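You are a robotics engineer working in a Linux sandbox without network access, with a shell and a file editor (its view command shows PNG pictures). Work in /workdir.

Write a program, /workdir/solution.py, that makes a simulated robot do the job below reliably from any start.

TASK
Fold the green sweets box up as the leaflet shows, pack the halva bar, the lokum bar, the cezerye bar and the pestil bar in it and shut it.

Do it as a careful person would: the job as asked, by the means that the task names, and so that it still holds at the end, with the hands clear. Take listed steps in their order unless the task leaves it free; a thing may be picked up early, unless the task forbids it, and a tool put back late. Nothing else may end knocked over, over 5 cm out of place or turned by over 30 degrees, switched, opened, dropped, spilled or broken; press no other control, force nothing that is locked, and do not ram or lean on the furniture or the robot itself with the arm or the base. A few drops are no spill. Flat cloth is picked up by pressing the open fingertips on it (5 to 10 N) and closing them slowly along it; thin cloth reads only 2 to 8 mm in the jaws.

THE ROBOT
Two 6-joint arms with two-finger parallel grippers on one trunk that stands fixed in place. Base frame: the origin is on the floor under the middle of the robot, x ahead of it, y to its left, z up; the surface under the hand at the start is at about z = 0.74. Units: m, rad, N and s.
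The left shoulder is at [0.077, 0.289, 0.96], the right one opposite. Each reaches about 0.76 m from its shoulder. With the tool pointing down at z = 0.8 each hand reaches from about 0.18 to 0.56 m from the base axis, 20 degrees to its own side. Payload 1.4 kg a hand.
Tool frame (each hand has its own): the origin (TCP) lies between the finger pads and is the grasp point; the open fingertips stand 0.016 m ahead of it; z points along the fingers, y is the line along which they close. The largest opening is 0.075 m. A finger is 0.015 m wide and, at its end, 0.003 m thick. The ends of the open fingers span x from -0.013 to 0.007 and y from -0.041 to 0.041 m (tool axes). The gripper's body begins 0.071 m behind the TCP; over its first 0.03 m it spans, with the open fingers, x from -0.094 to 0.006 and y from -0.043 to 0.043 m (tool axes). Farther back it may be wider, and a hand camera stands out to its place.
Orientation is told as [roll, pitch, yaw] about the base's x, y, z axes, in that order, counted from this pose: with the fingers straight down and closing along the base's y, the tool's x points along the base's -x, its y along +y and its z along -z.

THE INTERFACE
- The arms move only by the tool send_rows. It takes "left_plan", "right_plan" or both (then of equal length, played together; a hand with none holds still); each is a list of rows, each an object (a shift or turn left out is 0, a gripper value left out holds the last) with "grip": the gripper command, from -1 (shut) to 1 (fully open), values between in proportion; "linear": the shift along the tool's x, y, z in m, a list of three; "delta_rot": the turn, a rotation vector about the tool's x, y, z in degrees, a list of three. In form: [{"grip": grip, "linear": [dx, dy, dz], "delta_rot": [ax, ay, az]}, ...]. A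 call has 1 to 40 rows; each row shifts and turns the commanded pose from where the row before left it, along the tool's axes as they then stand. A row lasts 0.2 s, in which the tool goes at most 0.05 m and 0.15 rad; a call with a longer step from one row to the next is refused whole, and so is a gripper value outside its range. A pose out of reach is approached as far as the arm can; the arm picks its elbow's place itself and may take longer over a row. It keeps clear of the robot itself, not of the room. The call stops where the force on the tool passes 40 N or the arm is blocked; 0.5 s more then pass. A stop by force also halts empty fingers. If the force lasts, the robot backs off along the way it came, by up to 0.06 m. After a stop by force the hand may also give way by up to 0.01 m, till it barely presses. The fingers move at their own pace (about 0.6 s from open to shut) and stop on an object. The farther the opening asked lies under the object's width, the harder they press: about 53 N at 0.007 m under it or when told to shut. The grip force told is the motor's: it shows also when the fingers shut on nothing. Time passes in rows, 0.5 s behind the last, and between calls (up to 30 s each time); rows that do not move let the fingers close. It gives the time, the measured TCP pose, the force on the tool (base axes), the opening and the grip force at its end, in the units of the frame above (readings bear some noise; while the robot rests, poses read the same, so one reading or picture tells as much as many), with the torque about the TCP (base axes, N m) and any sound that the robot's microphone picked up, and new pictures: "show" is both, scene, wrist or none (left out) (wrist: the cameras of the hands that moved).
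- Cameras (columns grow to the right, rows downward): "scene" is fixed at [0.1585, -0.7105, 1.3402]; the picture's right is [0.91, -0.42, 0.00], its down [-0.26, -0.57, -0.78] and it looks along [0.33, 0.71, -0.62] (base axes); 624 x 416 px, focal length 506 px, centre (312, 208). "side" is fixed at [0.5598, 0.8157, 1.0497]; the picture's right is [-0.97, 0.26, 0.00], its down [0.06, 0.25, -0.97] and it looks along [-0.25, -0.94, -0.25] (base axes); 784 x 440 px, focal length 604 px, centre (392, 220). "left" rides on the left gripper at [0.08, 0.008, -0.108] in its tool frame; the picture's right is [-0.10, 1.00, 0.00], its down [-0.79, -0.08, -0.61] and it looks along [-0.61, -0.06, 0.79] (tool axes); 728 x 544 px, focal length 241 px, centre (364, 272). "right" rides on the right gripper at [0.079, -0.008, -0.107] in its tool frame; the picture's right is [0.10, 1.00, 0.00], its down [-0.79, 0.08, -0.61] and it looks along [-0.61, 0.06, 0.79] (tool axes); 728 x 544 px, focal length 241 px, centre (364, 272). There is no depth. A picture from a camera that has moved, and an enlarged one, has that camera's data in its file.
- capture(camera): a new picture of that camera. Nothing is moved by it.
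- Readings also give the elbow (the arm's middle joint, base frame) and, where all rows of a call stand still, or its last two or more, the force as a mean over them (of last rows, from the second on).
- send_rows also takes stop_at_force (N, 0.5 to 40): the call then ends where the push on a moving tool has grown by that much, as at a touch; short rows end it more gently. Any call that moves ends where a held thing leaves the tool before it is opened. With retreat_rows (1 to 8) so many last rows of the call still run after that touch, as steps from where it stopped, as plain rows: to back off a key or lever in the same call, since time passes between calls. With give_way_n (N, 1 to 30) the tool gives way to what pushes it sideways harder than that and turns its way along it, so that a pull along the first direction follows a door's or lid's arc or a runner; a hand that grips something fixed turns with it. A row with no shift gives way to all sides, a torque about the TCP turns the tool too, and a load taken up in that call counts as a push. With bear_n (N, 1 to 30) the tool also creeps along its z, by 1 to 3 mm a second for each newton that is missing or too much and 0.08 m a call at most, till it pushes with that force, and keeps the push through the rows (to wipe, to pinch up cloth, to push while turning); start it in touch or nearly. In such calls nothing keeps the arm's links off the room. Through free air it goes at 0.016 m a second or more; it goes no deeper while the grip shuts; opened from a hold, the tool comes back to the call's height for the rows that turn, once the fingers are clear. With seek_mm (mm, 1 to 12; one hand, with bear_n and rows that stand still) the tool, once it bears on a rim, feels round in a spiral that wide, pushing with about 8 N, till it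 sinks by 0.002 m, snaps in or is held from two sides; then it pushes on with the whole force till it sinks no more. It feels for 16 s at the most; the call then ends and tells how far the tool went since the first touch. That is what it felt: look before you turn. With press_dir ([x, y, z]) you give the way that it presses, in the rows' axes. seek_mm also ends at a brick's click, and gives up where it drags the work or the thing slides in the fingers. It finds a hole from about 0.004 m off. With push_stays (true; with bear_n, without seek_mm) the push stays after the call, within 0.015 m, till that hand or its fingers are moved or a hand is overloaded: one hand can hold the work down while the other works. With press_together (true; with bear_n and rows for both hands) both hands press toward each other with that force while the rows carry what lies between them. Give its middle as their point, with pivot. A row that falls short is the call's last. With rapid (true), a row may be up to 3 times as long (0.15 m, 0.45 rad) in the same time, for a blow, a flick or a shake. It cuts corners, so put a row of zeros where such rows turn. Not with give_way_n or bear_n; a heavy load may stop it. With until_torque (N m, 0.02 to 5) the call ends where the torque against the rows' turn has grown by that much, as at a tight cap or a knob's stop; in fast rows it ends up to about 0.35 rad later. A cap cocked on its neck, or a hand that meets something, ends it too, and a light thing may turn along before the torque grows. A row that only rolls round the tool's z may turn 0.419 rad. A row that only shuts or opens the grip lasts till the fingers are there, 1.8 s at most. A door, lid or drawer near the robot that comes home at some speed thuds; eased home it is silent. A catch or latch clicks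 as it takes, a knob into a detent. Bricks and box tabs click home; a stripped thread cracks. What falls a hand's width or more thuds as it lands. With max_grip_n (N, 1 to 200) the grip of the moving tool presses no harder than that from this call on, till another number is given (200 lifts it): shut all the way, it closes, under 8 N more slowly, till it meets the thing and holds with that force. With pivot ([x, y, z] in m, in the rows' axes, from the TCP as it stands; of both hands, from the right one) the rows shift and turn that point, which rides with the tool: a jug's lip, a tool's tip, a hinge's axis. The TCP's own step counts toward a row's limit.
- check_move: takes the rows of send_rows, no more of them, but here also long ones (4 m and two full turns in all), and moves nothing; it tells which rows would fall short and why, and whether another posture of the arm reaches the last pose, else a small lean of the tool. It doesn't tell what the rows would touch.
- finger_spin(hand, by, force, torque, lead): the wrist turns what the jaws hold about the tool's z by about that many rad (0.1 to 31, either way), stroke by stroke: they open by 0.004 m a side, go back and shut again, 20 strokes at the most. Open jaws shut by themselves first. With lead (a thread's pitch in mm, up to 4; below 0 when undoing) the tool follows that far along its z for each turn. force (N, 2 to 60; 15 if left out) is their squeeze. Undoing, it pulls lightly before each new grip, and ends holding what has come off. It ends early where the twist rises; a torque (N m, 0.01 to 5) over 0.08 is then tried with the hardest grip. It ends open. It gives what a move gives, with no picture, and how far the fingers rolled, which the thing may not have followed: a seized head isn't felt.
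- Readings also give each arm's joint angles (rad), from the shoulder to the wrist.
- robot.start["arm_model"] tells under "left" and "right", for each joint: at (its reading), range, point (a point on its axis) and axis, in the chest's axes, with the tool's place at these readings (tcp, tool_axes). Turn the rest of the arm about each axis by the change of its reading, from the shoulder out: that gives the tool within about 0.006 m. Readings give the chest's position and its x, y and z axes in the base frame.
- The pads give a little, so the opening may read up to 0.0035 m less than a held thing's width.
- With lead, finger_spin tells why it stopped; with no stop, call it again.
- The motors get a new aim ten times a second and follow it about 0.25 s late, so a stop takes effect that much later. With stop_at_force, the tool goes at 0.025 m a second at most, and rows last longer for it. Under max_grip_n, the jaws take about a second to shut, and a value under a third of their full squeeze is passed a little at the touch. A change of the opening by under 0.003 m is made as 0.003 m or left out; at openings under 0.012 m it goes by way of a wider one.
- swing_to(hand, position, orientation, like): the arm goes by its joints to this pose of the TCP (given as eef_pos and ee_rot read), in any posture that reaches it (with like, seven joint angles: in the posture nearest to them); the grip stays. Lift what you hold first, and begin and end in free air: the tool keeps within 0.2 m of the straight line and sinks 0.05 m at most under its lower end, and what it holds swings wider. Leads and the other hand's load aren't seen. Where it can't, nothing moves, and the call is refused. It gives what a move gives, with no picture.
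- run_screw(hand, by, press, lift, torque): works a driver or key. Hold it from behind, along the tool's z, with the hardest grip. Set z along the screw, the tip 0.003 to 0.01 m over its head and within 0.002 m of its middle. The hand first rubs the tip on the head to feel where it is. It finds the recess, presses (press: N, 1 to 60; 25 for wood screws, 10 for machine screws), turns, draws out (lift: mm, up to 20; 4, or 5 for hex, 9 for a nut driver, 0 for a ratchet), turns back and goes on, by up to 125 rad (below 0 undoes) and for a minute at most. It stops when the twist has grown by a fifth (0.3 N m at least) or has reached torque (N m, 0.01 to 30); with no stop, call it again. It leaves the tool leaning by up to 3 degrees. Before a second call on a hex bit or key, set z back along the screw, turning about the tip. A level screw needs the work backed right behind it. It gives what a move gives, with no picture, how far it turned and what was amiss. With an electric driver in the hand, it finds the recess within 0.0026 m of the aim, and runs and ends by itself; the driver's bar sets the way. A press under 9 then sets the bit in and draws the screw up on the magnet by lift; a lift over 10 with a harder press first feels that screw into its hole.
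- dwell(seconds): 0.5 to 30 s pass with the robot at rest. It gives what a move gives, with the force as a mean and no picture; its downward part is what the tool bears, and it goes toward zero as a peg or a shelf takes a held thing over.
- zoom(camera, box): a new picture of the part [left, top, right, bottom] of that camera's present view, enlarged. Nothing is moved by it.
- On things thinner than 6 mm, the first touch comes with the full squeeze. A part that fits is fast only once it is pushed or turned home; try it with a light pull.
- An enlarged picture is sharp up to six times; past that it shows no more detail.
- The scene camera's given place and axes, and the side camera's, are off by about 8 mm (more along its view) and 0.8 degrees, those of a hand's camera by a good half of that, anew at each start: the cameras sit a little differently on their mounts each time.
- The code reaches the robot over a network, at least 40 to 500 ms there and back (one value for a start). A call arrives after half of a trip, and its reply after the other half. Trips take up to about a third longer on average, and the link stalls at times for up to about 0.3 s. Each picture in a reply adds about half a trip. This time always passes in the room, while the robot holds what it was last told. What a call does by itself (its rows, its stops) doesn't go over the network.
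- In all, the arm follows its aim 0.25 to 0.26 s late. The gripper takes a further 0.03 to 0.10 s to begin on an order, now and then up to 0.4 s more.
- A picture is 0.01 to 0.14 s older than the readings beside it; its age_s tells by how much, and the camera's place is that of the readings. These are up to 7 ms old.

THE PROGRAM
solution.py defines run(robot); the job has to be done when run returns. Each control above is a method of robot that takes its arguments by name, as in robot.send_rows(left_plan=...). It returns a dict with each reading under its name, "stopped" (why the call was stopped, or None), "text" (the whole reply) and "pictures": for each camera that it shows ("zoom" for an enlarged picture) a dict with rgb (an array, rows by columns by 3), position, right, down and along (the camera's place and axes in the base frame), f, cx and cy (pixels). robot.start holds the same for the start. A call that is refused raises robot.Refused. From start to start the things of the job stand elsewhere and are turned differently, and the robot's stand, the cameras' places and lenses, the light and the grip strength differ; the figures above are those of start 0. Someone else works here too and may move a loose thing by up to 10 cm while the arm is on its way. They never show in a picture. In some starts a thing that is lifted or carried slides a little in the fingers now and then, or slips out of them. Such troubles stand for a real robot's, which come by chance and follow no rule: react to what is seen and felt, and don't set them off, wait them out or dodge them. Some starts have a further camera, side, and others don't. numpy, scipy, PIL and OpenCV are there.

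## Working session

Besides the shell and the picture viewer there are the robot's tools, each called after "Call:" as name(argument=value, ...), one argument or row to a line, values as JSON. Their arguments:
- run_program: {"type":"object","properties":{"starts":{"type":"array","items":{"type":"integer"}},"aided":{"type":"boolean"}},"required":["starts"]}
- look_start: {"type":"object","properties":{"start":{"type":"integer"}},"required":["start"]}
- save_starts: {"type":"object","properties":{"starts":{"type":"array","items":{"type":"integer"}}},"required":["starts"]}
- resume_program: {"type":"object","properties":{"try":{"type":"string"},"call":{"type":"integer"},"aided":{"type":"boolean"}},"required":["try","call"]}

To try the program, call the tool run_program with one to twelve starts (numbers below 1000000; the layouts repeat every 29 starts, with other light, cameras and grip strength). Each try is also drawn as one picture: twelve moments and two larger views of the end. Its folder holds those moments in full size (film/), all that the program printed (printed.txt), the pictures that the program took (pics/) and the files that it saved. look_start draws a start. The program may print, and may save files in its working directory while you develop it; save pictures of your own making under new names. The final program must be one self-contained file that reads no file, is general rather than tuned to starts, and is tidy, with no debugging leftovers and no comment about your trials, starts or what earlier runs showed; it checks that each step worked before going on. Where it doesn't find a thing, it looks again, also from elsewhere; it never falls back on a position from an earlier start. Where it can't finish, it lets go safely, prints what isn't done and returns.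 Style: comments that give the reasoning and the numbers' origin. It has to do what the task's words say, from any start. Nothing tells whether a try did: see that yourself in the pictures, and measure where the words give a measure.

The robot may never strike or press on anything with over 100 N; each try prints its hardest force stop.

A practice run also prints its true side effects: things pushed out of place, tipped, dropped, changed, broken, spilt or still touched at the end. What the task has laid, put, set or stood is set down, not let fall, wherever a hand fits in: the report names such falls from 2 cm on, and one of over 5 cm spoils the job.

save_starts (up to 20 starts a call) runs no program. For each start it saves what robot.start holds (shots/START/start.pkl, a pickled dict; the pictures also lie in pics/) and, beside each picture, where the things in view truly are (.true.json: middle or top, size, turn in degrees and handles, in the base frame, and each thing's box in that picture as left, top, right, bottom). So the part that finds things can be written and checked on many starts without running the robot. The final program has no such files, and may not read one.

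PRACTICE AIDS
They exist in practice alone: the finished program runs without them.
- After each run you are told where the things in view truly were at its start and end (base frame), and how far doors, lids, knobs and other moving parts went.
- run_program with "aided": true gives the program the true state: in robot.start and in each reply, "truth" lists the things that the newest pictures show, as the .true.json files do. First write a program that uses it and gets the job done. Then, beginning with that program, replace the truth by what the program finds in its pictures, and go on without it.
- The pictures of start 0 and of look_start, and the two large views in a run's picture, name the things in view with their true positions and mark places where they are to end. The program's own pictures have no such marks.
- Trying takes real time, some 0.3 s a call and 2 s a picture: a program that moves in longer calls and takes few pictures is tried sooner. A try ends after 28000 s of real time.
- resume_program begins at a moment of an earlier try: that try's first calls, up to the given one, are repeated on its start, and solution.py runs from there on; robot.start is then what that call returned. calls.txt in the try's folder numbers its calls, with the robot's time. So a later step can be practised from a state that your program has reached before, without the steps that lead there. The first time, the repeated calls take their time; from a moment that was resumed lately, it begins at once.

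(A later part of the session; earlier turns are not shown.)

```bash
cd /workdir; cat dev/fold.py | tail -n +301
```

```text
    if spots and holder.holds and stays > 0.7 and min(np.linalg.norm(W.box.at(*s) - holder.tip()) for s in spots) < 0.025:
        way = find_way(W, h, (steps[0].p, steps[0].R), steps[0].opening)
        if way is not None:
            follow_way(W, h, way, steps[0].opening)
            return h, i
    let_go(W, g)
    if not spots and stays < 0.9:
        park(W, g, mate)
    travel(W, h, (steps[0].p, steps[0].R), steps[0].opening)
    if not spots:
        return h, i
    for _, (p, R) in poses:
        way = find_way(W, g, (p + 0.02 * UP, R), 0.0)
        if way is not None:
            follow_way(W, g, way, 0.0)
            press(W, g, (p, R))
            return h, i
    raise Trouble('no way for the holding hand')

def push_stroke(box, name, spots, there, back, carry=0.0, crush=0.0, face=-1, touching=(), count=2500):
    """Shut fingertips push a panel through `there`, a list of crease angles, press on it with the force `crush`, and let it
    come `back`. While the panel is low the finger's shank carries its edge by friction, pressing against it with `carry`."""
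    path = there + back
    j = RNG.integers(len(spots), size=count)
    lean, toward, spin, follow = (RNG.uniform(0, 1, (count, 4)) ** [0.7, 1, 1, 2] * [52, 360, 360, 0.6]).T
    R_all = box.R.T @ leaning(lean, toward, spin)
    # The hand may turn along with the panel by the share `follow`.
    turned = [lg(box.R.T @ box.with_(a).frames()[0][NAMES.index(name)] @ box.with_(path[len(path) // 3]).frames()[0][NAMES.index(name)].T @ box.R) for a in path]
    def keys(box, k):
        out = []
        for angles, turn in zip(path, turned):
            b, R = box.with_(angles), box.R @ rv(follow[k, None] * turn) @ R_all[k]
            p, uv = np.zeros((len(k), 3)), np.zeros((len(k), 2))
            for n in np.unique(j[k]):
                p[j[k] == n], uv[j[k] == n] = touch(b, name, spots[n], R[j[k] == n], 0.0, face)
            outward, away = normal(b, name, face), way_off(b, name, face)
            key = Key(p, R, 0.0, b, [(-carry * np.clip(-outward[2] / 0.5 - 0.3, 0, 1) * away, TIP)])
            # Bad are a contact near the crease, a finger that points away from the face, and one that overhangs a low edge.
            key.into, key.cost = -away, 30 * np.maximum(lever(name, np.array(spots[0]) / 1000) - 0.004 - lever(name, uv), 0)
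            key.cost += 0.3 * np.maximum(R[..., 2] @ outward, 0)
            key.rise = np.clip(-2 * outward[2], 0, 1) * np.clip((outward[2] + 0.94) * 8, 0, 1)
            if outward[2] < -0.6:
                rays = SHUT_EDGES @ R.transpose(0, 2, 1)
                height, ahead = rays[..., 2] - rays[..., 2].min(1, keepdims=True), -rays @ away
                ramp = np.degrees((np.where(height < 0.004, ahead, -1).max(1) - np.where(height < 0.018, ahead, -1).max(1)) / 0.014)
                key.cost += 0.004 * (25 - np.degrees(-R[..., 2] @ away)).clip(0) + 0.04 * np.maximum(-12 - ramp, 0)
            out.append(key)
        def off(key):
            return [key.off(-0.007 * key.into), key.off(-0.009 * key.into - 0.035 * key.R[..., 2])]
        ends, peak = off(out[0])[::-1] + off(out[-1]), out[len(there) - 1]
        # Leaning the force downward, as far as friction allows, keeps it from shoving the box.
        down = (peak.into - 0.4 * UP) / np.linalg.norm(peak.into - 0.4 * UP)
        hard = [peak.plus(u * crush * down) for u in (0.25, 0.5, 0.75, 1, 1, 1, 1, 0.6, 0.25) if crush]
        for key in out[len(there):]:
            key.into = None
        return ends[:2] + out[:len(there)] + hard + out[len(there):] + ends[2:]
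    return Stroke(box, keys, 0.002 * lean + 0.04 * j + 0.15 * follow, (name, *touching))

def jaw_axes(out, tilt, side, flip):
    """Tool axes, in the box's, with the jaws closing along the bearing `out`; `tilt` lifts the outer finger."""
    return Rz(out) @ Ry(-tilt) @ turns(side, 0) @ turns(flip, 2) @ R0

def jaw_tip(out, side, flip, which, opening):
    """The lowest corner of the outer (1) or inner (-1) finger's pad, in tool axes."""
    R = jaw_axes(out, 0, side, flip)
    return np.c_[lowest_corner(R)[:, 0], which * np.sign(R[..., 1] @ Rz(out)[:, 0]) * opening / 2, 0 * side + TIP[2]]

def scoop_stroke(box, shares, name, edges, out, rise, press=27.0, span=0.066):
    """One fingertip presses the card on the table, the other squeezes a panel's cut edge and lifts it by friction
    as the hand tilts. `shares` tells how the bend spreads over the creases between the two."""
    j, side, flip = grid(np.arange(len(edges)), np.arange(-40, 41, 8), (90, -90))
    def keys(box, k):
        o, under = box.R @ Rz(out)[:, 0], box.at(*edges[0], -1.5, name)[2] - (box.pos[2] - CARD / 2)
        def tip(which, w):
            return jaw_tip(out, side[k], flip[k], which, w)
        def key(a, inner, outer, opening=None):
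            b, w = box.with_({n: box.ang[n] + share * a for n, share in shares.items()}), span - 2.2e-6 * a ** 2
            # The outer fingertip starts on the table, and stays as far `under` the edge as it is then.
            edge = np.array([b.at(*e, -1.5, name) for e in edges])[j[k]]
            high, far = edge[0, 2] - (box.pos[2] + CARD / 2), np.hypot(w, under)
            R = box.R @ jaw_axes(out, np.degrees(np.arcsin(high / far) - np.arcsin(under / far)), side[k], flip[k])
            foot, w = edge - high * UP - np.sqrt(far ** 2 - high ** 2) * o, opening or w
            # The squeeze takes nearly all of the inner fingertip's friction, so the arm helps with 4 N.
            loads = [(-inner * press * UP, tip(-1, w)), (-outer * press * UP - 4 * o * (inner == 1), tip(1, w))]
            return Key(foot - apply(R, tip(-1, w)), R, w, b, loads, opening or 0.0)
        down, end = key(0, 0.15, 0.15, OPEN), key(rise, 0.3, 0, OPEN)
        close = [down, key(0, 0.45, 0.4, OPEN)] + [key(0, 0.5, 0.35)] * 4 + [key(0, 1, 0)]
        close[-1].least = span - 0.02
        # Slowly, since the jaws have to close on as the edge rises.
        lift = sum(([key(a, 1, 0)] * 3 for a in range(4, rise + 1, 4)), [])
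        rest = box.with_({n: max(keeps(end.box.ang[n]), box.ang[n]) for n in shares})
        return [down.off(0.02 * UP), down.off(0.004 * UP), *close, *lift, end] + [end.off(z * UP + 0.003 * o, box=rest) for z in (0.006, 0.03)]
    return Stroke(box, keys, 0.004 * np.abs(side) + 0.03 * j, (name, *shares))

def roll_stroke(box, reach=26):
    """One finger of the open jaws pushes the inner wall over and down, `reach` mm from its crease; the other
    catches the front wall from outside. Then the two pinch the double wall, and the gripper's body presses it home."""
    far, lean, flip, most = grid((42, 53, 64), np.arange(-20, 21, 10), (90, -90), (22, 30, 38))
    x, side = np.sign(flip) * far, -np.sign(flip) * lean
    # The pictures tell the two creases apart only roughly, so the hand sets out from no more than what they can have kept.
    start = np.array([box.ang[n] for n in ROLL])
    start = np.r_[min(start[0], 52), start[1:] * 95 / max(start[1:].sum(), 95)]
    curl = max(start[1] + start[2] + 15, 60)
    def state(over):
        # A crease that has not been bent far yet is much stiffer than one that has.
        top = min(start[1] + (over - start[1:].sum()) * np.interp(start[2], (15, 40), (0.75, 0.5)), 90)
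        return np.interp(over, (60, 100, 130, 152), (74, 80, 86, 90)), top, over - top
    path = [*np.linspace(start, state(curl), 7)] + [state(a) for a in np.linspace(curl, 158, 14)[1:]]
    def keys(box, k):
        def push(angles):
            b, over = box.with_(dict(zip(ROLL, angles))), angles[1] + angles[2]
            # Both pads stick, so the hand tilts to keep the outer one at one height on the front wall.
            _, y, z = box.local(b.at(0, -118.3 - reach, -1.5, 'inner'))
            R = box.R @ turns(np.minimum(most[k], np.degrees(np.arctan2(z - 16, y + 68))), 0) @ jaw_axes(90, 0, side[k], flip[k])
            lead = np.sign(R[..., 1] @ box.R[:, 1])
            p = np.zeros((len(k), 3))
            for n in np.unique(x[k]):
                m = x[k] == n
                p[m] = touch(b, 'inner', (n, -118.3 - reach), R[m], 0.0, finger=lead[m])[0]
            # The other finger comes down well outside the front wall and only then closes in on it, with its tip or its pad.
            along, outward = R[..., 1] * lead[:, None], normal(b, 'front')
            to_brim = b.at(0, -111.5, -1.5, 'front') - p - R @ TIP
            gap = max((to_brim @ outward / -(along @ outward)).max(), -np.sum(to_brim * along, 1).min()) + np.interp(over, (100, 128), (0.012, 0))
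            w = gap if over > 90 else np.clip(gap, 0.03, 0.05)
            if over > 122:
                return Key(p - along * w / 2, R, w, b, [(-5 * UP, TIP)])
            out = Key(p - along * w / 2, R, w, b, [(-normal(b, 'inner') * over / 70, TIP)])
            out.into = -normal(b, 'inner')
            return out
        bare = box.copy(**dict.fromkeys((*ROLL, 'fear+', 'fear-'), 0))
        def astride(w, z, tilt=0, lean=0.0, force=0 * UP, at=TIP, grip=None):
            """The jaws `w` mm apart, their tips `z` mm high and the outer pad on the front wall's brim; they shut if given a grip."""
            R = box.R @ turns(np.full(len(k), tilt), 0) @ jaw_axes(90, 0, (1 - lean) * side[k] - lean * 27 * np.sign(flip[k]), flip[k])
            tips = np.array([box.at(n, *(Rx(tilt) @ (0, w / 2, z - 45))[1:] + (-68.1, 45)) for n in x[k]])
            key = Key(tips - R @ TIP, R, w / 1000, bare, [(force, at)], 0.0 if grip else None)
            key.grip = grip
            return key
        def heel(w, z, force, grip=None):
            key = astride(12, z, -3, 1, -force * UP, HEEL, grip)
            key.opening, key.ask = w / 1000, 0.0 if grip else w / 1000
            return key
        pushes = [push(a) for a in path]
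        first, away = pushes[0], way_off(pushes[0].box, 'inner')
        return {'near': [first.off(0.009 * away - 0.03 * first.R[..., 2]), first.off(0.007 * away)],
                'push': [key for key in pushes if key.into is not None],
                'pinch': [key for key in pushes if key.into is None] + [astride(w, 18, tilt, grip=25) for w, tilt in ((16, 2), (12, -1), (11, -3))],
                # The tabs clear the floor only while the wall's top is bent by less than 72 degrees. To unbend that, the
                # inner wall is let back until it is level, squeezed by its edge against its creases, and turned down.
                'unbend': [astride(w, z, force=2 * box.R[:, 1]) for w, z in ((25, 20), (40, 22), (50, 24), (60, 28), (60, 30))]
                          + [astride(w, 30, tilt, grip=45) for w, tilt in ((52, 0), (48, 0), (47, -6), (46, -12), (46, -17), (46, -17))]
                          + [astride(62, z, tilt) for z, tilt in ((30, -14), (30, -7), (50, 0))],
                'press': [astride(11, 18, -3, lean, grip=14) for lean in (0, 0.5, 1)] + [heel(10, z, f, 14) for z, f in ((16, 4), (13, 9), (11, 14), (10, 20))]
                         + [heel(18, z, f) for z, f in ((10, 20), (10, 26), (10, 31), (10, 12), (11, 2))]
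                         + [heel(w, z, 0) for z, w in ((11, 20), (13, 45), (22, 70), (45, 70))],
                'leave': [astride(70, 85, 0, 0.5).off(-0.02 * box.R[:, 1])]}
    return Stroke(box, keys, 0.003 * np.abs(lean - 10) + 0.002 * np.abs(far - 53) + 0.004 * np.abs(most - 30), ROLL + ('fear+', 'fear-'))
HEEL = np.array([-0.094, 0, -0.071])

def lid_state(total):
    """How a bend spreads over the creases of the back wall and the lid: the back wall goes first."""
    lid = max(0.2 * total, total - 90)
    return {'back': total - lid, 'lid': lid}

def lift_stroke(box, rise=90):
    """The jaws pinch a wing lightly, so that it can turn between them, and take the lid over far enough to stay upright."""
    s, y, side, flip, follow = grid((1, -1), (200, 180), np.arange(-40, 41, 10), (90, -90), (0.45, 0.6, 0.75))
    upright = box.with_({'wing+': 90, 'wing-': 90})
    def keys(box, k):
        def key(a, opening, lift=0.0, out=0.0):
            b = Box(box.pos, box.R, {**upright.ang, **lid_state(a)})
            R = box.R @ turns(follow[k] * a, 0) @ jaw_axes(0, 0, side[k], flip[k])
            spots = np.array([b.at(n * 112, m, -out, 'wing' + '-+'[int(n > 0)]) for n, m in zip(s[k], y[k])])
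            return Key(spots - lift * R[..., 2] - R @ TIP, R, max(opening, 0.004), b, ask=opening)
        rest = keeps(lid_state(rise)['back']) + keeps(lid_state(rise)['lid']) + 4
        return ([key(0, 0.046, 0.045, 8), key(0, 0.046, 0, 8)] + [key(0, 0, 0, out) for out in (8, 4, 0, 0, 0)]
                + [key(a, 0) for a in (*np.linspace(0, rise, 14)[1:], *np.linspace(rise, rest, 6)[1:])]
                + [key(rest, 0.046, 0, 8)] * 2 + [key(rest, 0.046, 0.04, 8)])
    return Stroke(box, keys, 0.002 * np.abs(side) + 0.3 * (0.75 - follow), ('wing+', 'wing-'))

def seat_stroke(box):
    """The end of the shut fingers, set level across the double wall, presses its top down."""
    x, side, across, yaw = grid((-60, -40, -20, 0, 20, 40, 60), np.arange(-40, 41, 10), (-8, 0, 8, 16), (-30, -15, 0, 15, 30, 150, 165, 180, 195, 210))
    R_all = turns(-across, 0) @ turns(side, 1) @ jaw_axes(90, 0, 0 * side, yaw)
    def keys(box, k):
        R = box.R @ R_all[k]
        key = Key(np.array([box.at(n, -61.5, 47.5) for n in x[k]]) - apply(R, lowest_corner(R) * [0, 1, 1]), R, 0.0, box)
        return [key.off(0.03 * UP), key.off(0.007 * UP)] + [key.plus(-f * UP) for f in (3, 8, 14, 20, 26, 29, 12, 2)] + [key.off(0.006 * UP), key.off(0.03 * UP)]
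    # What counts is how level the fingertip's end lies across the wall; its inner corner may be a little lower.
    slope = np.degrees(np.arctan(R_all[:, 2, 0] / R_all[:, 1, 0]))
    return Stroke(box, keys, 0.003 * np.abs(side) + 0.001 * np.abs(x) + 0.02 * np.abs(slope + 3) + 0.3 * np.abs(np.sin(np.radians(yaw))), ROLL)

def lid_over(box, total):
    """The back wall's and the lid's creases when the lid is pushed over: the wall goes on until it meets the ears."""
    lid = max(box.ang['lid'], total - 90.5)
    return {'back': total - lid, 'lid': lid}

# The flap's tip passes the front wall's top when the lid is 163 degrees over, and clears it if it is bent by 98 degrees or more.
# The back wall gives way and the box may slide, so the finger goes 9 mm farther. At 167 it has to leave.
TUCKING = (155, 155, 155, 155, 159, 162, 165, 167)
def tuck_stroke(box, bent=118):
    """Shut fingertips push the flap in until it is `bent` that far, and keep it so while the lid comes down."""
    x, lean, toward, spin = grid((0, 30, -30), (36, 44, 52), np.arange(-130, -49, 20), np.arange(0, 360, 15))
    R_all, loose = leaning(lean, toward, spin), min(box.ang['flap'], bent)
    def keys(box, k):
        def key(total, flap):
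            R, b = box.R @ R_all[k], box.with_({'back': 90.5, 'lid': total - 90.5, 'flap': flap})
            p, uv = np.zeros((len(k), 3)), np.zeros((len(k), 2))
            for n in np.unique(x[k]):
                p[x[k] == n], uv[x[k] == n] = touch(b, 'flap', (n, 260), R[x[k] == n], 0.0)
            # The crease takes about 0.06 N there for each degree.
            out = Key(p, R, 0.0, b, [(-0.06 * (flap - loose + 6) * normal(b, 'flap'), TIP)])
            out.cost = 30 * np.maximum(0.019 - lever('flap', uv), 0)
            return out
        on = [key(*state) for state in zip(TUCKING[:1] + TUCKING, np.minimum(np.linspace(loose, 2 * bent - loose, 9), bent))]
        away = normal(on[0].box, 'flap')
        return ([on[0].off(d * away) for d in (0.025, 0.005)] + on[1:]
                + [on[-1].off(z * UP - y * box.R[:, 1]) for y, z in ((0.008, 0.004), (0.016, 0.008), (0.03, 0.014), (0.06, 0.035))])
    return Stroke(box, keys, 0.002 * np.abs(toward + 90) + 0.002 * np.abs(x) + 0.004 * np.abs(lean - 45), ('flap', 'lid'))

GRASP = np.array([0.0, 0.0, 0.010])     # the tool point that is put 4 mm over a bar's middle
# The hand leans along the bar, and takes it at or beside its middle. For a far bar the jaws may also come askew
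# or tilted: they set it straight as they shut.
BAR_SIDE, BAR_FLIP, BAR_END, BAR_ALONG, BAR_ASKEW, BAR_TILT = grid(np.arange(-48, 49, 8), (90, -90), (90, -90), (0, 0.014, -0.014), (0, 18, -18, 35, -35), (0, 14, -14))
BAR_COST = 0.002 * np.abs(BAR_SIDE) + 5 * np.abs(BAR_ALONG) + 0.016 * np.abs(BAR_ASKEW) + 0.035 * np.abs(BAR_TILT)
BAR_AXES = jaw_axes(90, 0, BAR_SIDE, BAR_FLIP)
def bar_key(middle, R, k, lift, opening, box, ask=None):
    middle, R = middle + R[..., 0] * BAR_ALONG[k, None], R @ BAR_AXES[k]
    return Key(middle + (0.004 + lift) * UP - R @ GRASP, R, opening, box, ask=ask)

def pick_stroke(box, name, bar, opening):
    def keys(box, k):
        def key(lift, opening, ask=None):
            return bar_key(bar[0], bar[1] @ turns(BAR_ASKEW[k], 2) @ turns(BAR_TILT[k], 0), k, lift, opening, box, ask)
        return [key(z, opening) for z in (0.06, 0.025, 0)] + [key(z, 2 * BAR[1], 0.0) for z in (0, 0.02, 0.04)]
    return Stroke(box, keys, BAR_COST + 2 * (opening < 0.05) * (BAR_ASKEW != 0), (name,))

def put_stroke(box, spot, turn=0.0):
    """Set a bar down with its middle at `spot` (mm, the box's axes), along the box's y or turned from that."""
    def keys(box, k):
        def key(lift, opening, ask=None):
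            return bar_key(box.at(*spot), box.R @ turns(BAR_END[k] + turn, 2), k, lift, opening, box, ask)
        return [key(z, 2 * BAR[1], 0.0) for z in (0.07, 0.05, 0.024, 0.004, 0)] + [key(z, 0.039) for z in (0, 0.022, 0.07)]
    return Stroke(box, keys, BAR_COST, ('side+', 'side-'))
```

```bash
cd /workdir; cat dev/core.py dev/dbg.py dev/x.py dev/res.py dev/full.py
```

```text
# ---------------------------------------------------------------- hands
HANDS = ('left', 'right')
TABLE = 0.74
TIP = np.array([0.0, 0.0, 0.016])
PEAK = np.array([0.006, 0.0, 0.0155])
OPEN = 0.075

def carried(pose, before, after):
    """Poses that have moved with the box."""
    Q = after.R @ before.R.T
    return after.pos + (pose[0] - before.pos) @ Q.T, Q @ pose[1]

class Key:
    """One step of a hand, for one variant or an array of them: the true pose, the jaws' opening, the state of the
    box then, and the force and torque that the hand exerts. `loads` lists (force, tool point at which it acts)."""
    def __init__(self, p, R, opening=0.0, box=None, loads=(), ask=None):
        self.p, self.R, self.opening, self.box = p, R, opening, box
        self.ask = opening if ask is None else ask
        self.cost = 0.0
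        self.into = None          # the way into a panel that resists with an unknown force
        self.rise = 0.0           # how steeply the finger has to rise with that panel's edge
        self.grip = None          # the force that the jaws are to be limited to from here on
        self.least = 0.0          # the opening under which the jaws have missed what they should hold
        self.push = np.zeros(p.shape[:-1] + (6,))
        for force, point in loads:
            self.push[..., :3] += force
            self.push[..., 3:] += np.cross(apply(R, point), force)
    def one(self):
        key = Key(self.p[0], self.R[0], self.opening, self.box, ask=self.ask)
        key.push, key.into, key.rise, key.least, key.grip = self.push[0], self.into, self.rise, self.least, self.grip
        return key
    def plus(self, force):
        key = Key(self.p, self.R, self.opening, self.box, [(force, TIP)], self.ask)
        key.push += self.push
        return key
    def carried(self, before, after):
        """The same step when the box is at another place."""
        key = Key(*carried((self.p, self.R), before, after), self.opening, after.with_(self.box.ang), ask=self.ask)
        key.push = (self.push.reshape(-1, 3) @ before.R @ after.R.T).reshape(self.push.shape)
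        return key
    def following(self, box):
        """The same step when the box has slid a little."""
        key = copy.copy(self)
        key.p, key.box = self.p + box.pos - self.box.pos, Box(box.pos, self.box.R, self.box.ang)
        return key
    def off(self, shift, opening=None, box=None):
        """The same pose, shifted and without load."""
        return Key(self.p + shift, self.R, self.opening if opening is None else opening, box or self.box)

class Hand:
    load = NO_LOAD                    # balls round what it carries, in tool axes
    def __init__(self, start, name):
        self.name, self.chain = name, Chain(start, name)
        self.q = self.chain.q0.copy()
        self.slack = np.zeros(6)      # side of the gear play that each joint rests on, -1 to 1
        self.read(start)
        self.cmd = self.q.copy()      # joint angles of the commanded pose
        self.sense = np.zeros(6)      # side of the friction band that the command is on
        self.band = np.array([[-6, -25, -26, -14, -10, -11], [6, 25, 10, 17, 10, 11]]) / 1000
        self.aim = self.q.copy()      # joint angles wanted at the end of the last move
        self.push = np.zeros(6)       # force and torque about the TCP that it is to exert
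        self.extra = np.zeros(3)      # the part of that force which makes up for a panel's resistance
        self.opening = OPEN
        self.holds = None             # the panel that it presses on the table
        self.err = np.zeros(24)
    def read(self, r):
        self.stands_at(np.array(r[self.name + '_eef_pos'], float), rot_of(r[self.name + '_ee_rot']), np.array(r[self.name + '_joint angles'], float)[JOINTS])
        self.force = np.array(r[self.name + '_ft_force'], float)
        self.width = float(r[self.name + '_grip_width'])
    def stands_at(self, p_read, R_read, q):
        """The pose is told more finely than the joint angles, so these are fitted to it."""
        self.p_read, self.R_read = p_read, R_read
        p, R, J = self.chain.jac(q)
        q = q + np.linalg.solve(J.T @ J + 1e-5 * np.eye(6), J.T @ np.r_[p_read - p, lg(R_read @ R.T)])
        self.travel = np.abs(q - self.q)
        self.slack = np.clip(self.slack + (q - self.q) / 0.012, -1, 1)
        self.q = q
    def true(self, q=None, err=None, slack=None):
        q = self.q if q is None else q
        e = self.err if err is None else err
        slack = self.slack if slack is None else slack
        p, R = self.chain.fk(q + e[:6] + e[6:12] * slack)
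        return p + e[12:15] + R @ e[18:21], rv(e[15:18]) @ R
    def camera(self, err=None):
        e = self.err if err is None else err
        p, R = self.true(err=e)
        Q = rv(e[21:24])
        return p + R @ (PEAK + Q @ (self.eye[0] - PEAK)), R @ Q @ self.eye[1]
    def key(self, q=None):
        s = Key(*self.true(q), self.width, ask=self.opening)
        s.push = self.push
        return s
    def tip(self, point=TIP):
        p, R = self.true()
        return p + R @ point
    def solve(self, p, R, slack):
        """Joint readings at which the hand truly has this pose."""
        e = self.err
        shift = e[:6] + e[6:12] * slack
        q, room, _ = self.chain.ik(p - e[12:15] - R @ e[18:21], rv(-e[15:18]) @ R)
        return q - shift, room
    def command(self, q, sense, push):
        lo, hi = self.band
        q = self.chain.loaded(q, push) if np.any(push) else q
        return np.clip(q + (lo + hi) / 2 + sense * (hi - lo) / 2, self.chain.lo + 0.01, self.chain.hi - 0.01)
    def told(self, p, R, push):
        """Roughly the pose that is commanded when the hand truly has this one."""
        return self.chain.fk(self.command(self.solve(p, R, 0)[0], 0, push))
    def learn(self, before):
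        """A move against next to no force shows how far each joint trails its command."""
        miss = self.aim - self.q
        for j in np.flatnonzero((np.abs(self.sense) == 1) & (((self.q - before) * self.sense > 0.004) | (miss * self.sense > 0))):
            self.band[int(self.sense[j] > 0), j] += 0.5 * np.clip(miss[j], -0.012, 0.012)
        middle, half = np.clip(self.band.mean(0), -0.04, 0.04), np.clip((self.band[1] - self.band[0]) / 2, 0.002, 0.05)
        self.band = np.array([middle - half, middle + half])
    def follow(self, poses, pushes):
        """Commands that lead the hand through true poses, each a friction band ahead of the joints."""
        out, slack = [], self.slack.copy()
        if not np.any(self.push):
            self.aim = self.q
        for i, (p, R) in enumerate(poses):
            q, room = self.solve(p, R, slack)
            if room < 0 and room < self.chain.ik(*self.chain.fk(self.aim))[1] - 0.005:
                # The arm would stray far from a pose that is out of reach, so it waits for the next.
                note('out of reach', self.name, np.round(p, 3), round(room, 3))
                q = self.aim
            slack = np.clip(slack + (q - self.aim) / 0.012, -1, 1)
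            self.sense = np.clip(self.sense + (q - self.aim) / 0.002, -1, 1)
            self.aim = q
            self.push = np.array(pushes[i], float)
            out.append(self.command(q, self.sense, self.push))
        return out
    def rows(self, commands):
        out = []
        for q in commands:
            (p0, Ra), (p1, Rb) = self.chain.fk(self.cmd), self.chain.fk(q)
            w = lg(Ra.T @ Rb)
            n = int(max(np.linalg.norm(p1 - p0) / 0.049, np.linalg.norm(w) / 0.148)) + 1
            for i in range(n):
                out.append({'linear': ((Ra @ rv(w * i / n)).T @ (p1 - p0) / n).tolist(), 'delta_rot': np.degrees(w / n).tolist()})
            self.cmd = q
        return out

def between(a, b, point=TIP, step=0.02, turn=6.0, least=1):
    """Poses from a (left out) to b that move the given tool point along a straight line."""
    (pa, Ra), (pb, Rb) = a, b
    ta, tb, w = pa + Ra @ point, pb + Rb @ point, lg(Rb @ Ra.T)
    n = max(least, int(max(np.linalg.norm(tb - ta) / step, np.degrees(np.linalg.norm(w)) / turn)) + 1)
    out = []
    for u in np.arange(1, n + 1) / n:
        R = rv(u * w) @ Ra
        out.append((ta + u * (tb - ta) - R @ point, R))
    return out

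def pose_at(P, R, point=TIP):
    return np.asarray(P, float) - R @ point, R

FINE = (0.012, 0.006, 0.003, 0.002, 0.0015)      # how far from its expected place an edge is sought, round by round
WIDE = (0.03, 0.02) + FINE
class World:
    """The robot and one Kalman filter over the box, both arms' errors and the fixed cameras' errors."""
    NB = 4 + len(HINGES)
    def __init__(self, robot):
        self.robot, self.last = robot, robot.start
        self.hands = {h: Hand(robot.start, h) for h in HANDS}
        self.fixed = {c: View(p) for c, p in robot.start['pictures'].items() if c not in HANDS}
        self.cam_err = {c: np.zeros(6) for c in self.fixed}
        sd = [0.05, 0.05, 0.002, 0.3] + [0.002] * len(HINGES)
        self.slot = {}
        for h, hand in self.hands.items():
            v = View(robot.start['pictures'][h])
            hand.eye = hand.mount = (v.pos - hand.p_read) @ hand.R_read, hand.R_read.T @ v.R
            self.slot[h] = slice(len(sd), len(sd) + 24)
            sd += [0.015, 0.015, 0.02, 0.035, 0.035, 0.035] + [0.004, 0.003, 0.003, 0.008, 0.008, 0.012] + LOCAL_SD + [0.004] * 3 + [0.007] * 3
        for c in self.fixed:
            self.slot[c] = slice(len(sd), len(sd) + 6)
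            sd += [0.01] * 3 + [0.012] * 3
        self.P = np.diag(np.square(sd))
        self.cameras = [*HANDS, *self.fixed]
        self.box, self.table = None, None
        self.things = {}              # blocks round the leaflet and the bars that lie outside the box
        self.packed = {}              # the place across the box (mm) of each bar in it
        self.free = set()             # the creases that have been worked and aren't locked, so that they may move
        self.clicks, self.slipped = 0, False
        self.tries = Counter()        # how often each step has been tried
        self.tried = []               # the hand and its axes in each try so far at the present step
    def took(self, r):
        self.last = r
        for h, hand in self.hands.items():
            before = hand.tip()
            hand.read(r)
            if hand.holds:
                # The fingertip grips the card better than the table does, so it moves only along with the box.
                self.box = Box(self.box.pos + (hand.tip() - before) * [1, 1, 0], self.box.R, self.box.ang)
            keep = np.exp(-np.linalg.norm(hand.travel) / 0.6)
            k = np.arange(12, 18) + self.slot[h].start
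            hand.err[12:18] *= keep
            self.P[k] *= keep
            self.P[:, k] *= keep
            self.P[k, k] += (1 - keep ** 2) * np.square(LOCAL_SD)
        return r
    def play(self, commands, opening=None, rest=2, **options):
        plans = {h: self.hands[h].rows(c) for h, c in commands.items()}
        for h, w in (opening or {}).items():
            w = np.atleast_1d(w)
            self.hands[h].opening = w[-1]
            plans[h] = plans.get(h) or [{} for _ in w]
            for i, width in enumerate(w):
                plans[h][i * len(plans[h]) // len(w)]['grip'] = float(np.clip(2 * width / OPEN - 1, -1, 1))
        n = max(map(len, plans.values())) + rest
        for i in range(0, n, 40):
            part = {h + '_plan': [dict(row) for row in (p + [{'linear': [0, 0, 0]}] * n)[i:min(n, i + 40)]] for h, p in plans.items()}
            r = self.took(self.robot.send_rows(**part, **options))
            if any(w in r['text'] for w in ('click','thud','crack')): note('SOUND',self.robot.n,[l for l in r['text'].split('\n') if any(w in l for w in ('click','thud','crack'))])
            self.clicks += r['text'].count('click')
            self.slipped = 'left the tool' in (r['stopped'] or '')
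            # A row that falls short does no harm if the arm catches up by the last one.
            short = ' '.join(re.findall(r'out of reach[^:]*: row ([\d ]+)', r['text'])).split()
            if short: note('SHORT', [l[-120:] for l in r['text'].split('\n') if 'reach' in l])
            if r['stopped'] or str(min(n - i, 40)) in short:
                note('STOP', r['stopped'] and r['stopped'][:70], [r[h + '_ft_force'] for h in HANDS])
                # A stop makes the measured poses the commanded ones, so a hand that holds the box down has to press anew.
                for h, hand in self.hands.items():
                    if r['stopped'] or h in plans:
                        push, hand.cmd, hand.aim, hand.push = hand.push, hand.q.copy(), hand.q.copy(), np.zeros(6)
                        if hand.holds and h not in plans and self.slipped:
                            self.took(self.robot.send_rows(**{h + '_plan': hand.rows(hand.follow([hand.true()] * 2, [push / 2, push]))}))
                return False
        return True
    def shift_state(self, dx):
        b = self.box
        self.box = Box(b.pos + dx[:3], axis_turn((0, 0, 1), dx[3]) @ b.R, {n: b.ang[n] + np.degrees(d) for n, d in zip(HINGES, dx[4:])})
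        for h, hand in self.hands.items():
            hand.err += dx[self.slot[h]]
        for c in self.fixed:
            self.cam_err[c] += dx[self.slot[c]]
    def loosen(self, shift, turn, creases=0.0):
        """The box may have shifted (m) and turned, and its free creases may have moved (degrees), by about this much."""
        creases = np.radians(creases) * np.array([n in self.free for n in HINGES])
        self.P[:self.NB, :self.NB] += np.diag(np.square(np.r_[shift, shift, 0, np.radians(turn), creases]))
    def pin(self, angles):
        """Creases that are locked at known angles."""
        k = [4 + HINGES.index(n) for n in angles]
        self.box, self.free = self.box.with_(angles), self.free - set(angles)
        self.P[k], self.P[:, k], self.P[k, k] = 0, 0, 0.01 ** 2
    def place_view(self, camera, pic):
        """The view at its corrected place, and how that place depends on the filter's state."""
        v = View(pic)
        H = np.zeros((6, len(self.P)))
        if camera in self.hands:
            hand = self.hands[camera]
            R = v.R @ hand.mount[1].T
            hand.stands_at(v.pos - R @ hand.mount[0], R, hand.q)
            v.pos, v.R = hand.camera()
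            for j in range(24):
                p, R = hand.camera(hand.err + 1e-5 * np.eye(24)[j])
                H[:, self.slot[camera].start + j] = np.r_[p - v.pos, lg(R @ v.R.T)] / 1e-5
            v.noise = [0.0003] * 3 + [0.002] * 3
        else:
            e = self.cam_err[camera]
            v.pos, v.R = self.fixed[camera].pos + e[:3], rv(e[3:]) @ self.fixed[camera].R
            H[:, self.slot[camera]] = np.eye(6)
            v.noise = [0.0003] * 3 + [0.0002] * 3
        v.H, v.camera = H, camera
        balls = [shape_of(self, h) for h in HANDS]
        v.balls = np.concatenate([b[0][0] for b in balls]), np.concatenate([b[2] for b in balls])
        v.range, v.green = np.linalg.norm(v.pos - self.box.pos), np.clip(v.feat[..., 0] / 0.1, -1, 1) * unhidden(v)
        return v
    def trial(self, views, guesses, reaches=FINE, moved=0.0):
        """The state fitted to pictures from the best of some guesses at the box, which may have `moved` that far unseen."""
        P = self.P + np.diag(np.square(np.r_[moved, moved, 0, 5 * moved, np.zeros(len(self.P) - 4)]))
        H = np.vstack([np.eye(self.NB, len(P))] + [v.H for v in views])
        S = H @ P @ H.T + np.diag(np.square([1e-5] * self.NB + sum((v.noise for v in views), [])))
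        K, trials = P @ H.T @ np.linalg.inv(S), []
        for box in guesses:
            placed_views = [copy.copy(v) for v in views]
            z, S_after, good, seen, fitted = fit(box, placed_views, S, reaches)
            trials.append(SimpleNamespace(box=box, z=z, step=K @ z, P=P - K @ (S - S_after) @ K.T, good=good, seen=seen, fitted=fitted, views=placed_views, moved=moved,
                                          score=good.sum() - 0.3 * seen.sum() + 0.15 * green_covered(fitted, placed_views), share=good.sum() / max(seen.sum(), 60)))
        return max(trials, key=lambda t: t.score + 4 * (t is trials[0]))
    def accept(self, trial, views):
        self.box, self.P = trial.box, (trial.P + trial.P.T) / 2
        self.shift_state(trial.step)
        for v, d in zip(views, trial.z[self.NB:].reshape(-1, 6)):
            v.pos, v.R = v.pos + d[:3], rv(d[3:]) @ v.R
LOCAL_SD = [0.0015] * 3 + [0.006] * 3

def fit(box, views, prior, reaches):
    """The step of the box's pose, its creases and each camera's pose that makes the outlines match."""
    nb = World.NB
    x = np.zeros(len(prior))
    stiffness = np.linalg.inv(prior)
    first = [(v.pos.copy(), v.R.copy()) for v in views]
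    def place(x):
        for i, (v, (p, R)) in enumerate(zip(views, first)):
            d = x[nb + 6 * i:nb + 6 * i + 6]
            v.pos, v.R = p + d[:3], rv(d[3:]) @ R
        return Box(box.pos + x[:3], axis_turn((0, 0, 1), x[3]) @ box.R, {n: box.ang[n] + np.degrees(d) for n, d in zip(HINGES, x[4:])})
    for reach in reaches:
        b = place(x)
        Rs, ts = b.frames()
        rs, Js, ws, noises, panels, seen = [], [], [], [], [], []
        for i, v in enumerate(views):
            e = visible_edges(v, (Rs, ts))
            off, w = find_edges(v, e, reach)
            m = w > 0
            k, scale = E_PANEL[e['k'][m]], e['scale'][m]
            P = ts[k] + np.einsum('nij,nj->ni', Rs[k], e['flat'][m])
            q, n = (P - v.pos) @ v.R, e['normal'][m]
            g = np.c_[n, -np.sum(n * q[:, :2], 1) / q[:, 2]] @ v.R.T    # metres across the edge per metre of the point
            J = np.zeros((len(P), len(x)))
            J[:, :3], J[:, 3] = g, np.cross(P - b.pos, g)[:, 2]
            for j, name in enumerate(HINGES):
                R, t = Rs[j + 1], ts[j + 1]
                J[:, 4 + j] = RIDES[j + 1, k] * (np.cross(P - t - R @ PANELS[name]['pivot'], g) @ (R @ PANELS[name]['axis']))
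            J[:, nb + 6 * i:nb + 6 * i + 6] = -np.c_[g, np.cross(P - v.pos, g)]
            rs.append(-off[m] / scale), Js.append(J), ws.append(w[m]), noises.append(np.hypot(0.0005, 0.7 / scale))
            panels.append(k), seen.append(E_PANEL[e['k']])
        r, J, weight, noise, panel, seen = map(np.concatenate, (rs, Js, ws, noises, panels, seen))
        dx = np.zeros(len(x))
        for width in (reach, reach / 2, reach / 4, reach / 4):
            c = np.maximum(width, noise)
            w = 0.5 * weight / (1 + ((r + J @ dx) / c) ** 2) ** 2 / c ** 2
            A = J.T @ (J * w[:, None]) + stiffness
            dx = -np.linalg.solve(A, J.T @ (w * r) + stiffness @ x)
        x += dx
    good = np.abs(r + J @ dx) < 1.5 * noise
    return x, np.linalg.inv(A), np.bincount(panel[good], minlength=len(NAMES)), np.bincount(seen, minlength=len(NAMES)), place(x)

def green_covered(box, views):
    """The area of green that the box covers in the pictures, less that of other colours, in squares of 4 mm."""
    total = 0
    for v in views:
        step = max(0.004 * v.f / v.range, 3)
        uv = np.stack(np.meshgrid(*[np.arange(0, n, step) for n in v.size]), -1).reshape(-1, 2).astype(int)
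        uv = uv[first_hit(box.frames(), v.pos, v.rays(uv))[1] >= 0]
        total += v.green[uv[:, 1], uv[:, 0]].sum() * (step * v.range / v.f / 0.004) ** 2
    return total

def _rides():
    M = np.eye(len(NAMES))
    for i, n in enumerate(NAMES[1:], 1):
        M[:, i] += M[:, NAMES.index(PANELS[n]['parent'])]
    return M
RIDES = _rides()   # RIDES[a, b] is 1 where panel b moves with crease a
TRUE={'front wall':'front','wall top':'top','inner wall':'inner','back wall':'back','lid':'lid','lid flap':'flap','left side':'side-','right side':'side+','left front ear':'fear-','right front ear':'fear+','left back ear':'bear-','right back ear':'bear+','left lid wing':'wing-','right lid wing':'wing+'}
def true_box(truth,prev=None):
    T={t['name']:t for t in truth}
    b=T['green sweets box']; ang=dict(prev.ang) if prev else {}
    for n,t in T.items():
        if n[17:] in TRUE: ang[TRUE[n[17:]]]=t['now']
    B=Box([*b['centre'][:2],0.7415],Rz(b['yaw']),ang); B.tilt=b.get('tilt'); B.z=b['centre'][2]
    B.known=[TRUE[n[17:]] for n in T if n[17:] in TRUE]
    return B
def draw(box,view,name=None,extra=None,up=1):
    im=cv2.resize(view.rgb[:,:,::-1].copy(),None,fx=up,fy=up,interpolation=cv2.INTER_CUBIC)
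    e=visible_edges(view,box.frames())
    off,w=find_edges(view,e,0.002)
    for uv,ww,o,sc in zip(e['uv'],w,off,e['scale']):
        cv2.circle(im,tuple(np.round(((uv+0.5)*up-0.5)*16).astype(int).tolist()),16,(0,255,255) if ww>0 and abs(o)<max(1,0.001*sc) else (0,0,255),-1,cv2.LINE_AA,4)
    for P in (extra if extra is not None else []):
        uv=view.project(P)[0]; cv2.circle(im,tuple(np.round(((uv+0.5)*up-0.5)*16).astype(int).tolist()),32,(255,0,255),-1,cv2.LINE_AA,4)
    if name: cv2.imwrite(name,im)
    return im
def loadpic(f):
    import json
    p=json.load(open(f[:-4]+'.json')); p['rgb']=cv2.imread(f)[:,:,::-1].copy(); return p
LOG=open('log.txt','w')
def note(*a):
    print(*a,file=LOG,flush=True)
def mm(v,k=1): return np.round(np.asarray(v)*1000,k).tolist()
np.set_printoptions(suppress=True,linewidth=200)
class Counted:
    """dev: counts calls, keeps the truth of the last pictures"""
    def __init__(s,r,n=0): s.r,s.n,s.start,s.Refused,s.replies=r,n,r.start,r.Refused,[]
    def __getattr__(s,k):
        def f(**kw):
            s.n+=1; r=getattr(s.r,k)(**kw)
            s.latest=r
            if k=='capture': s.replies=s.replies[-5:]+[(s.n,kw['camera'],r)]
            return r
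        return f
def freeze(W):
    d={k:v for k,v in W.__dict__.items() if k not in('robot','hands','fixed','box','last','play')}; d['rng']=RNG.bit_generator.state
    d['box']=(W.box.pos,W.box.R,W.box.ang); d['fixed']={c:(v.pos,v.R,v.f,v.c,v.size) for c,v in W.fixed.items()}
    d['hands']={h:{**H.__dict__,'chain':H.chain.__dict__} for h,H in W.hands.items()}
    return copy.deepcopy(d)
def thaw(d,robot=None):
    d=copy.deepcopy(d)
    def mk(cls,dd):
        o=cls.__new__(cls); o.__dict__.update(dd); return o
    W=mk(World,d); W.robot=robot; W.last=getattr(robot,'start',None); W.box=Box(*d['box'])
    W.fixed={c:mk(View,dict(pos=v[0],R=v[1],f=v[2],c=v[3],size=v[4],_feat=None)) for c,v in d['fixed'].items()}
    W.hands={h:mk(Hand,{'extra':np.zeros(3),**H,'chain':mk(Chain,H['chain'])}) for h,H in d['hands'].items()}
    W.cameras=[*HANDS,*W.fixed]; W.__dict__.update({**dict(free=set(),clicks=0,packed={},tries=Counter(),tried=[],slipped=False),**W.__dict__})
    return W
def save(W,tag):
    pickle.dump((freeze(W),W.robot.n),open(f'state_{W.robot.n:04d}.pkl','wb')); note('STEP',tag,'call',W.robot.n,'t',round(W.last['t']),'real',round(time.time()-T0),'cpu',round(time.process_time()))
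T0=time.time()
def begun(W,name):
    if W.robot: save(W,f'{name} #{W.tries[name]}')
    if W.robot and time.time()-T0>LIMIT[0]: raise Trouble('real time')
LIMIT=[4800]
def peek(W):
    if not W.robot: return
    T=known_truth([W.robot.capture(camera=c) for c in W.fixed])
    if T is not None: note('  PEEK',W.robot.n,' '.join(f'{k} {T.ang[k]:.0f}' for k in HINGES if k in T.known and k[1:4]!='ear'),T.tilt)
TR=open('trace.pkl','wb')
_took=World.took
def took(W,r):
    _took(W,r); T=known_truth([r])
    pickle.dump(dict(n=W.robot.n,t=r['t'],box=(W.box.pos,W.box.R),true=None if T is None else (T.pos,T.R,{k:T.ang[k] for k in T.known},T.tilt),
        hands={h:dict(pose=H.true(),aim=H.true(H.aim),push=H.push,width=H.width,force=H.force,grip=r[h+'_grip_force']) for h,H in W.hands.items()}),TR); TR.flush()
    return r
World.took=took
def load(robot,path):
    d,n=pickle.load(open(path,'rb'))
    if 'rng' in d: RNG.bit_generator.state=d['rng']
    return thaw(d,Counted(robot,n))
def known_truth(replies):
    T=None; kn=set()
    for r in replies:
        if 'truth' in r:
            try: T=true_box(r['truth'],T); kn|=set(T.known)
            except KeyError: pass
    if T is not None: T.known=kn
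    return T
_look=look
def look(W,cameras,tries=({},)):
    pickle.dump((freeze(W),list(cameras),list(tries)),open(f'look_{W.robot.n+1:04d}.pkl','wb'))
    return _look(W,cameras,tries)
def looked(W,views,best):
    rs=W.robot.replies[-len(views):]; T=known_truth([r[2] for r in rs]); b=W.box
    head='look',rs[0][0],''.join(v.camera[0] for v in views),f'{best.good.sum()}/{best.seen.sum()}'
    if T is None: note(*head,mm(b.pos,0),round(b.yaw),' '.join(f'{k} {v:.0f}' for k,v in b.ang.items() if abs(v)>1.5 and len(views)>1))
    else:
        note(*head,'off',mm(b.pos-T.pos,0),round((b.yaw-T.yaw+180)%360-180),' '.join(f'{k} {b.ang[k]:.0f}/{T.ang[k]:.0f}' for k in HINGES if k in T.known and abs(b.ang[k]-T.ang[k])>3))
        pickle.dump((T.pos,T.R,{k:T.ang[k] for k in T.known}),open(f'true_{rs[0][0]:04d}.pkl','wb'))
NS=[0]; TRACE=[0]; BRIEF=[0]
def trace(W,h,keys,every=1,**options):
    H=W.hands[h]
    for n in range(0,len(keys),every):
        ok=_move(W,h,keys[n:n+every],**options); G=W.last[h+'_grip_force']
        r=W.robot.zoom(camera=h,box=[164,120,564,420]); cv2.imwrite(f's_{NS[0]:03d}.png',r['pictures']['zoom']['rgb'][:,:,::-1]); NS[0]+=1
        T=known_truth([r]); p,R=H.true(); pa,Ra=H.true(H.aim)
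        tips=[np.round(W.box.local(p+R@(TIP+[0,s*H.width/2,0])),1).tolist() for s in(-1,1)]
        if NS[0]%TRACE[0]==0: note(' s',NS[0]-1,h[0],*np.round(tips).tolist()[:1+(H.width>0.002)],f'w{H.width*1000:.0f}','lag',np.round((pa+Ra@TIP-p-R@TIP)@W.box.R*1000).tolist(),'P',np.round(H.push[:3]@W.box.R).tolist(),
             '' if T is None else ' '.join(f'{k} {T.ang[k]:.0f}' for k in HINGES if k in T.known and abs(T.ang[k]-W.box.ang[k])>2)+f' {mm((T.pos-W.box.pos)[:2]@W.box.R[:2,:2],0)} {T.tilt}')
        if not ok and not W.slipped: break
    return ok
_move=move
def move(W,h,keys,**options):
    return trace(W,h,keys,**options) if TRACE[0] else _move(W,h,keys,**options)
def run(robot):
    try: run2(robot)
    except Exception:
        import traceback; note(''.join(l for l in traceback.format_exc().splitlines(True) if '^^' not in l)[-700:])
def resumed(robot,cands):
    """the saved state whose robot time is that of this start"""
    for d,n in cands:
        m=re.search(rf'call {n} t (\d+)',open(f'/workdir/runs/{d}/log.txt').read())
        if abs(int(m[1])-robot.start['t'])<8: return d,load(robot,f'/workdir/runs/{d}/state_{n:04d}.pkl')
def go(W,until=None,most=30):
    global begun
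    b0=begun; n=[0]
    def begun(W,name):
        n[0]+=1
        if until and re.match(until,name) or n[0]>most: raise Trouble('enough')
        b0(W,name)
    try: work(W); note('DONE')
    except Trouble as e: note('GIVE UP',e)
    begun=b0
MOST_TRIES=7
def run2(robot):
    W=World(Counted(robot))
    try:
        survey(W); work(W); note('DONE')
    except Trouble as e: note('GIVE UP',e)
    clear_hands(W); save(W,'end'); peek(W); print(dict(W.tries))
```

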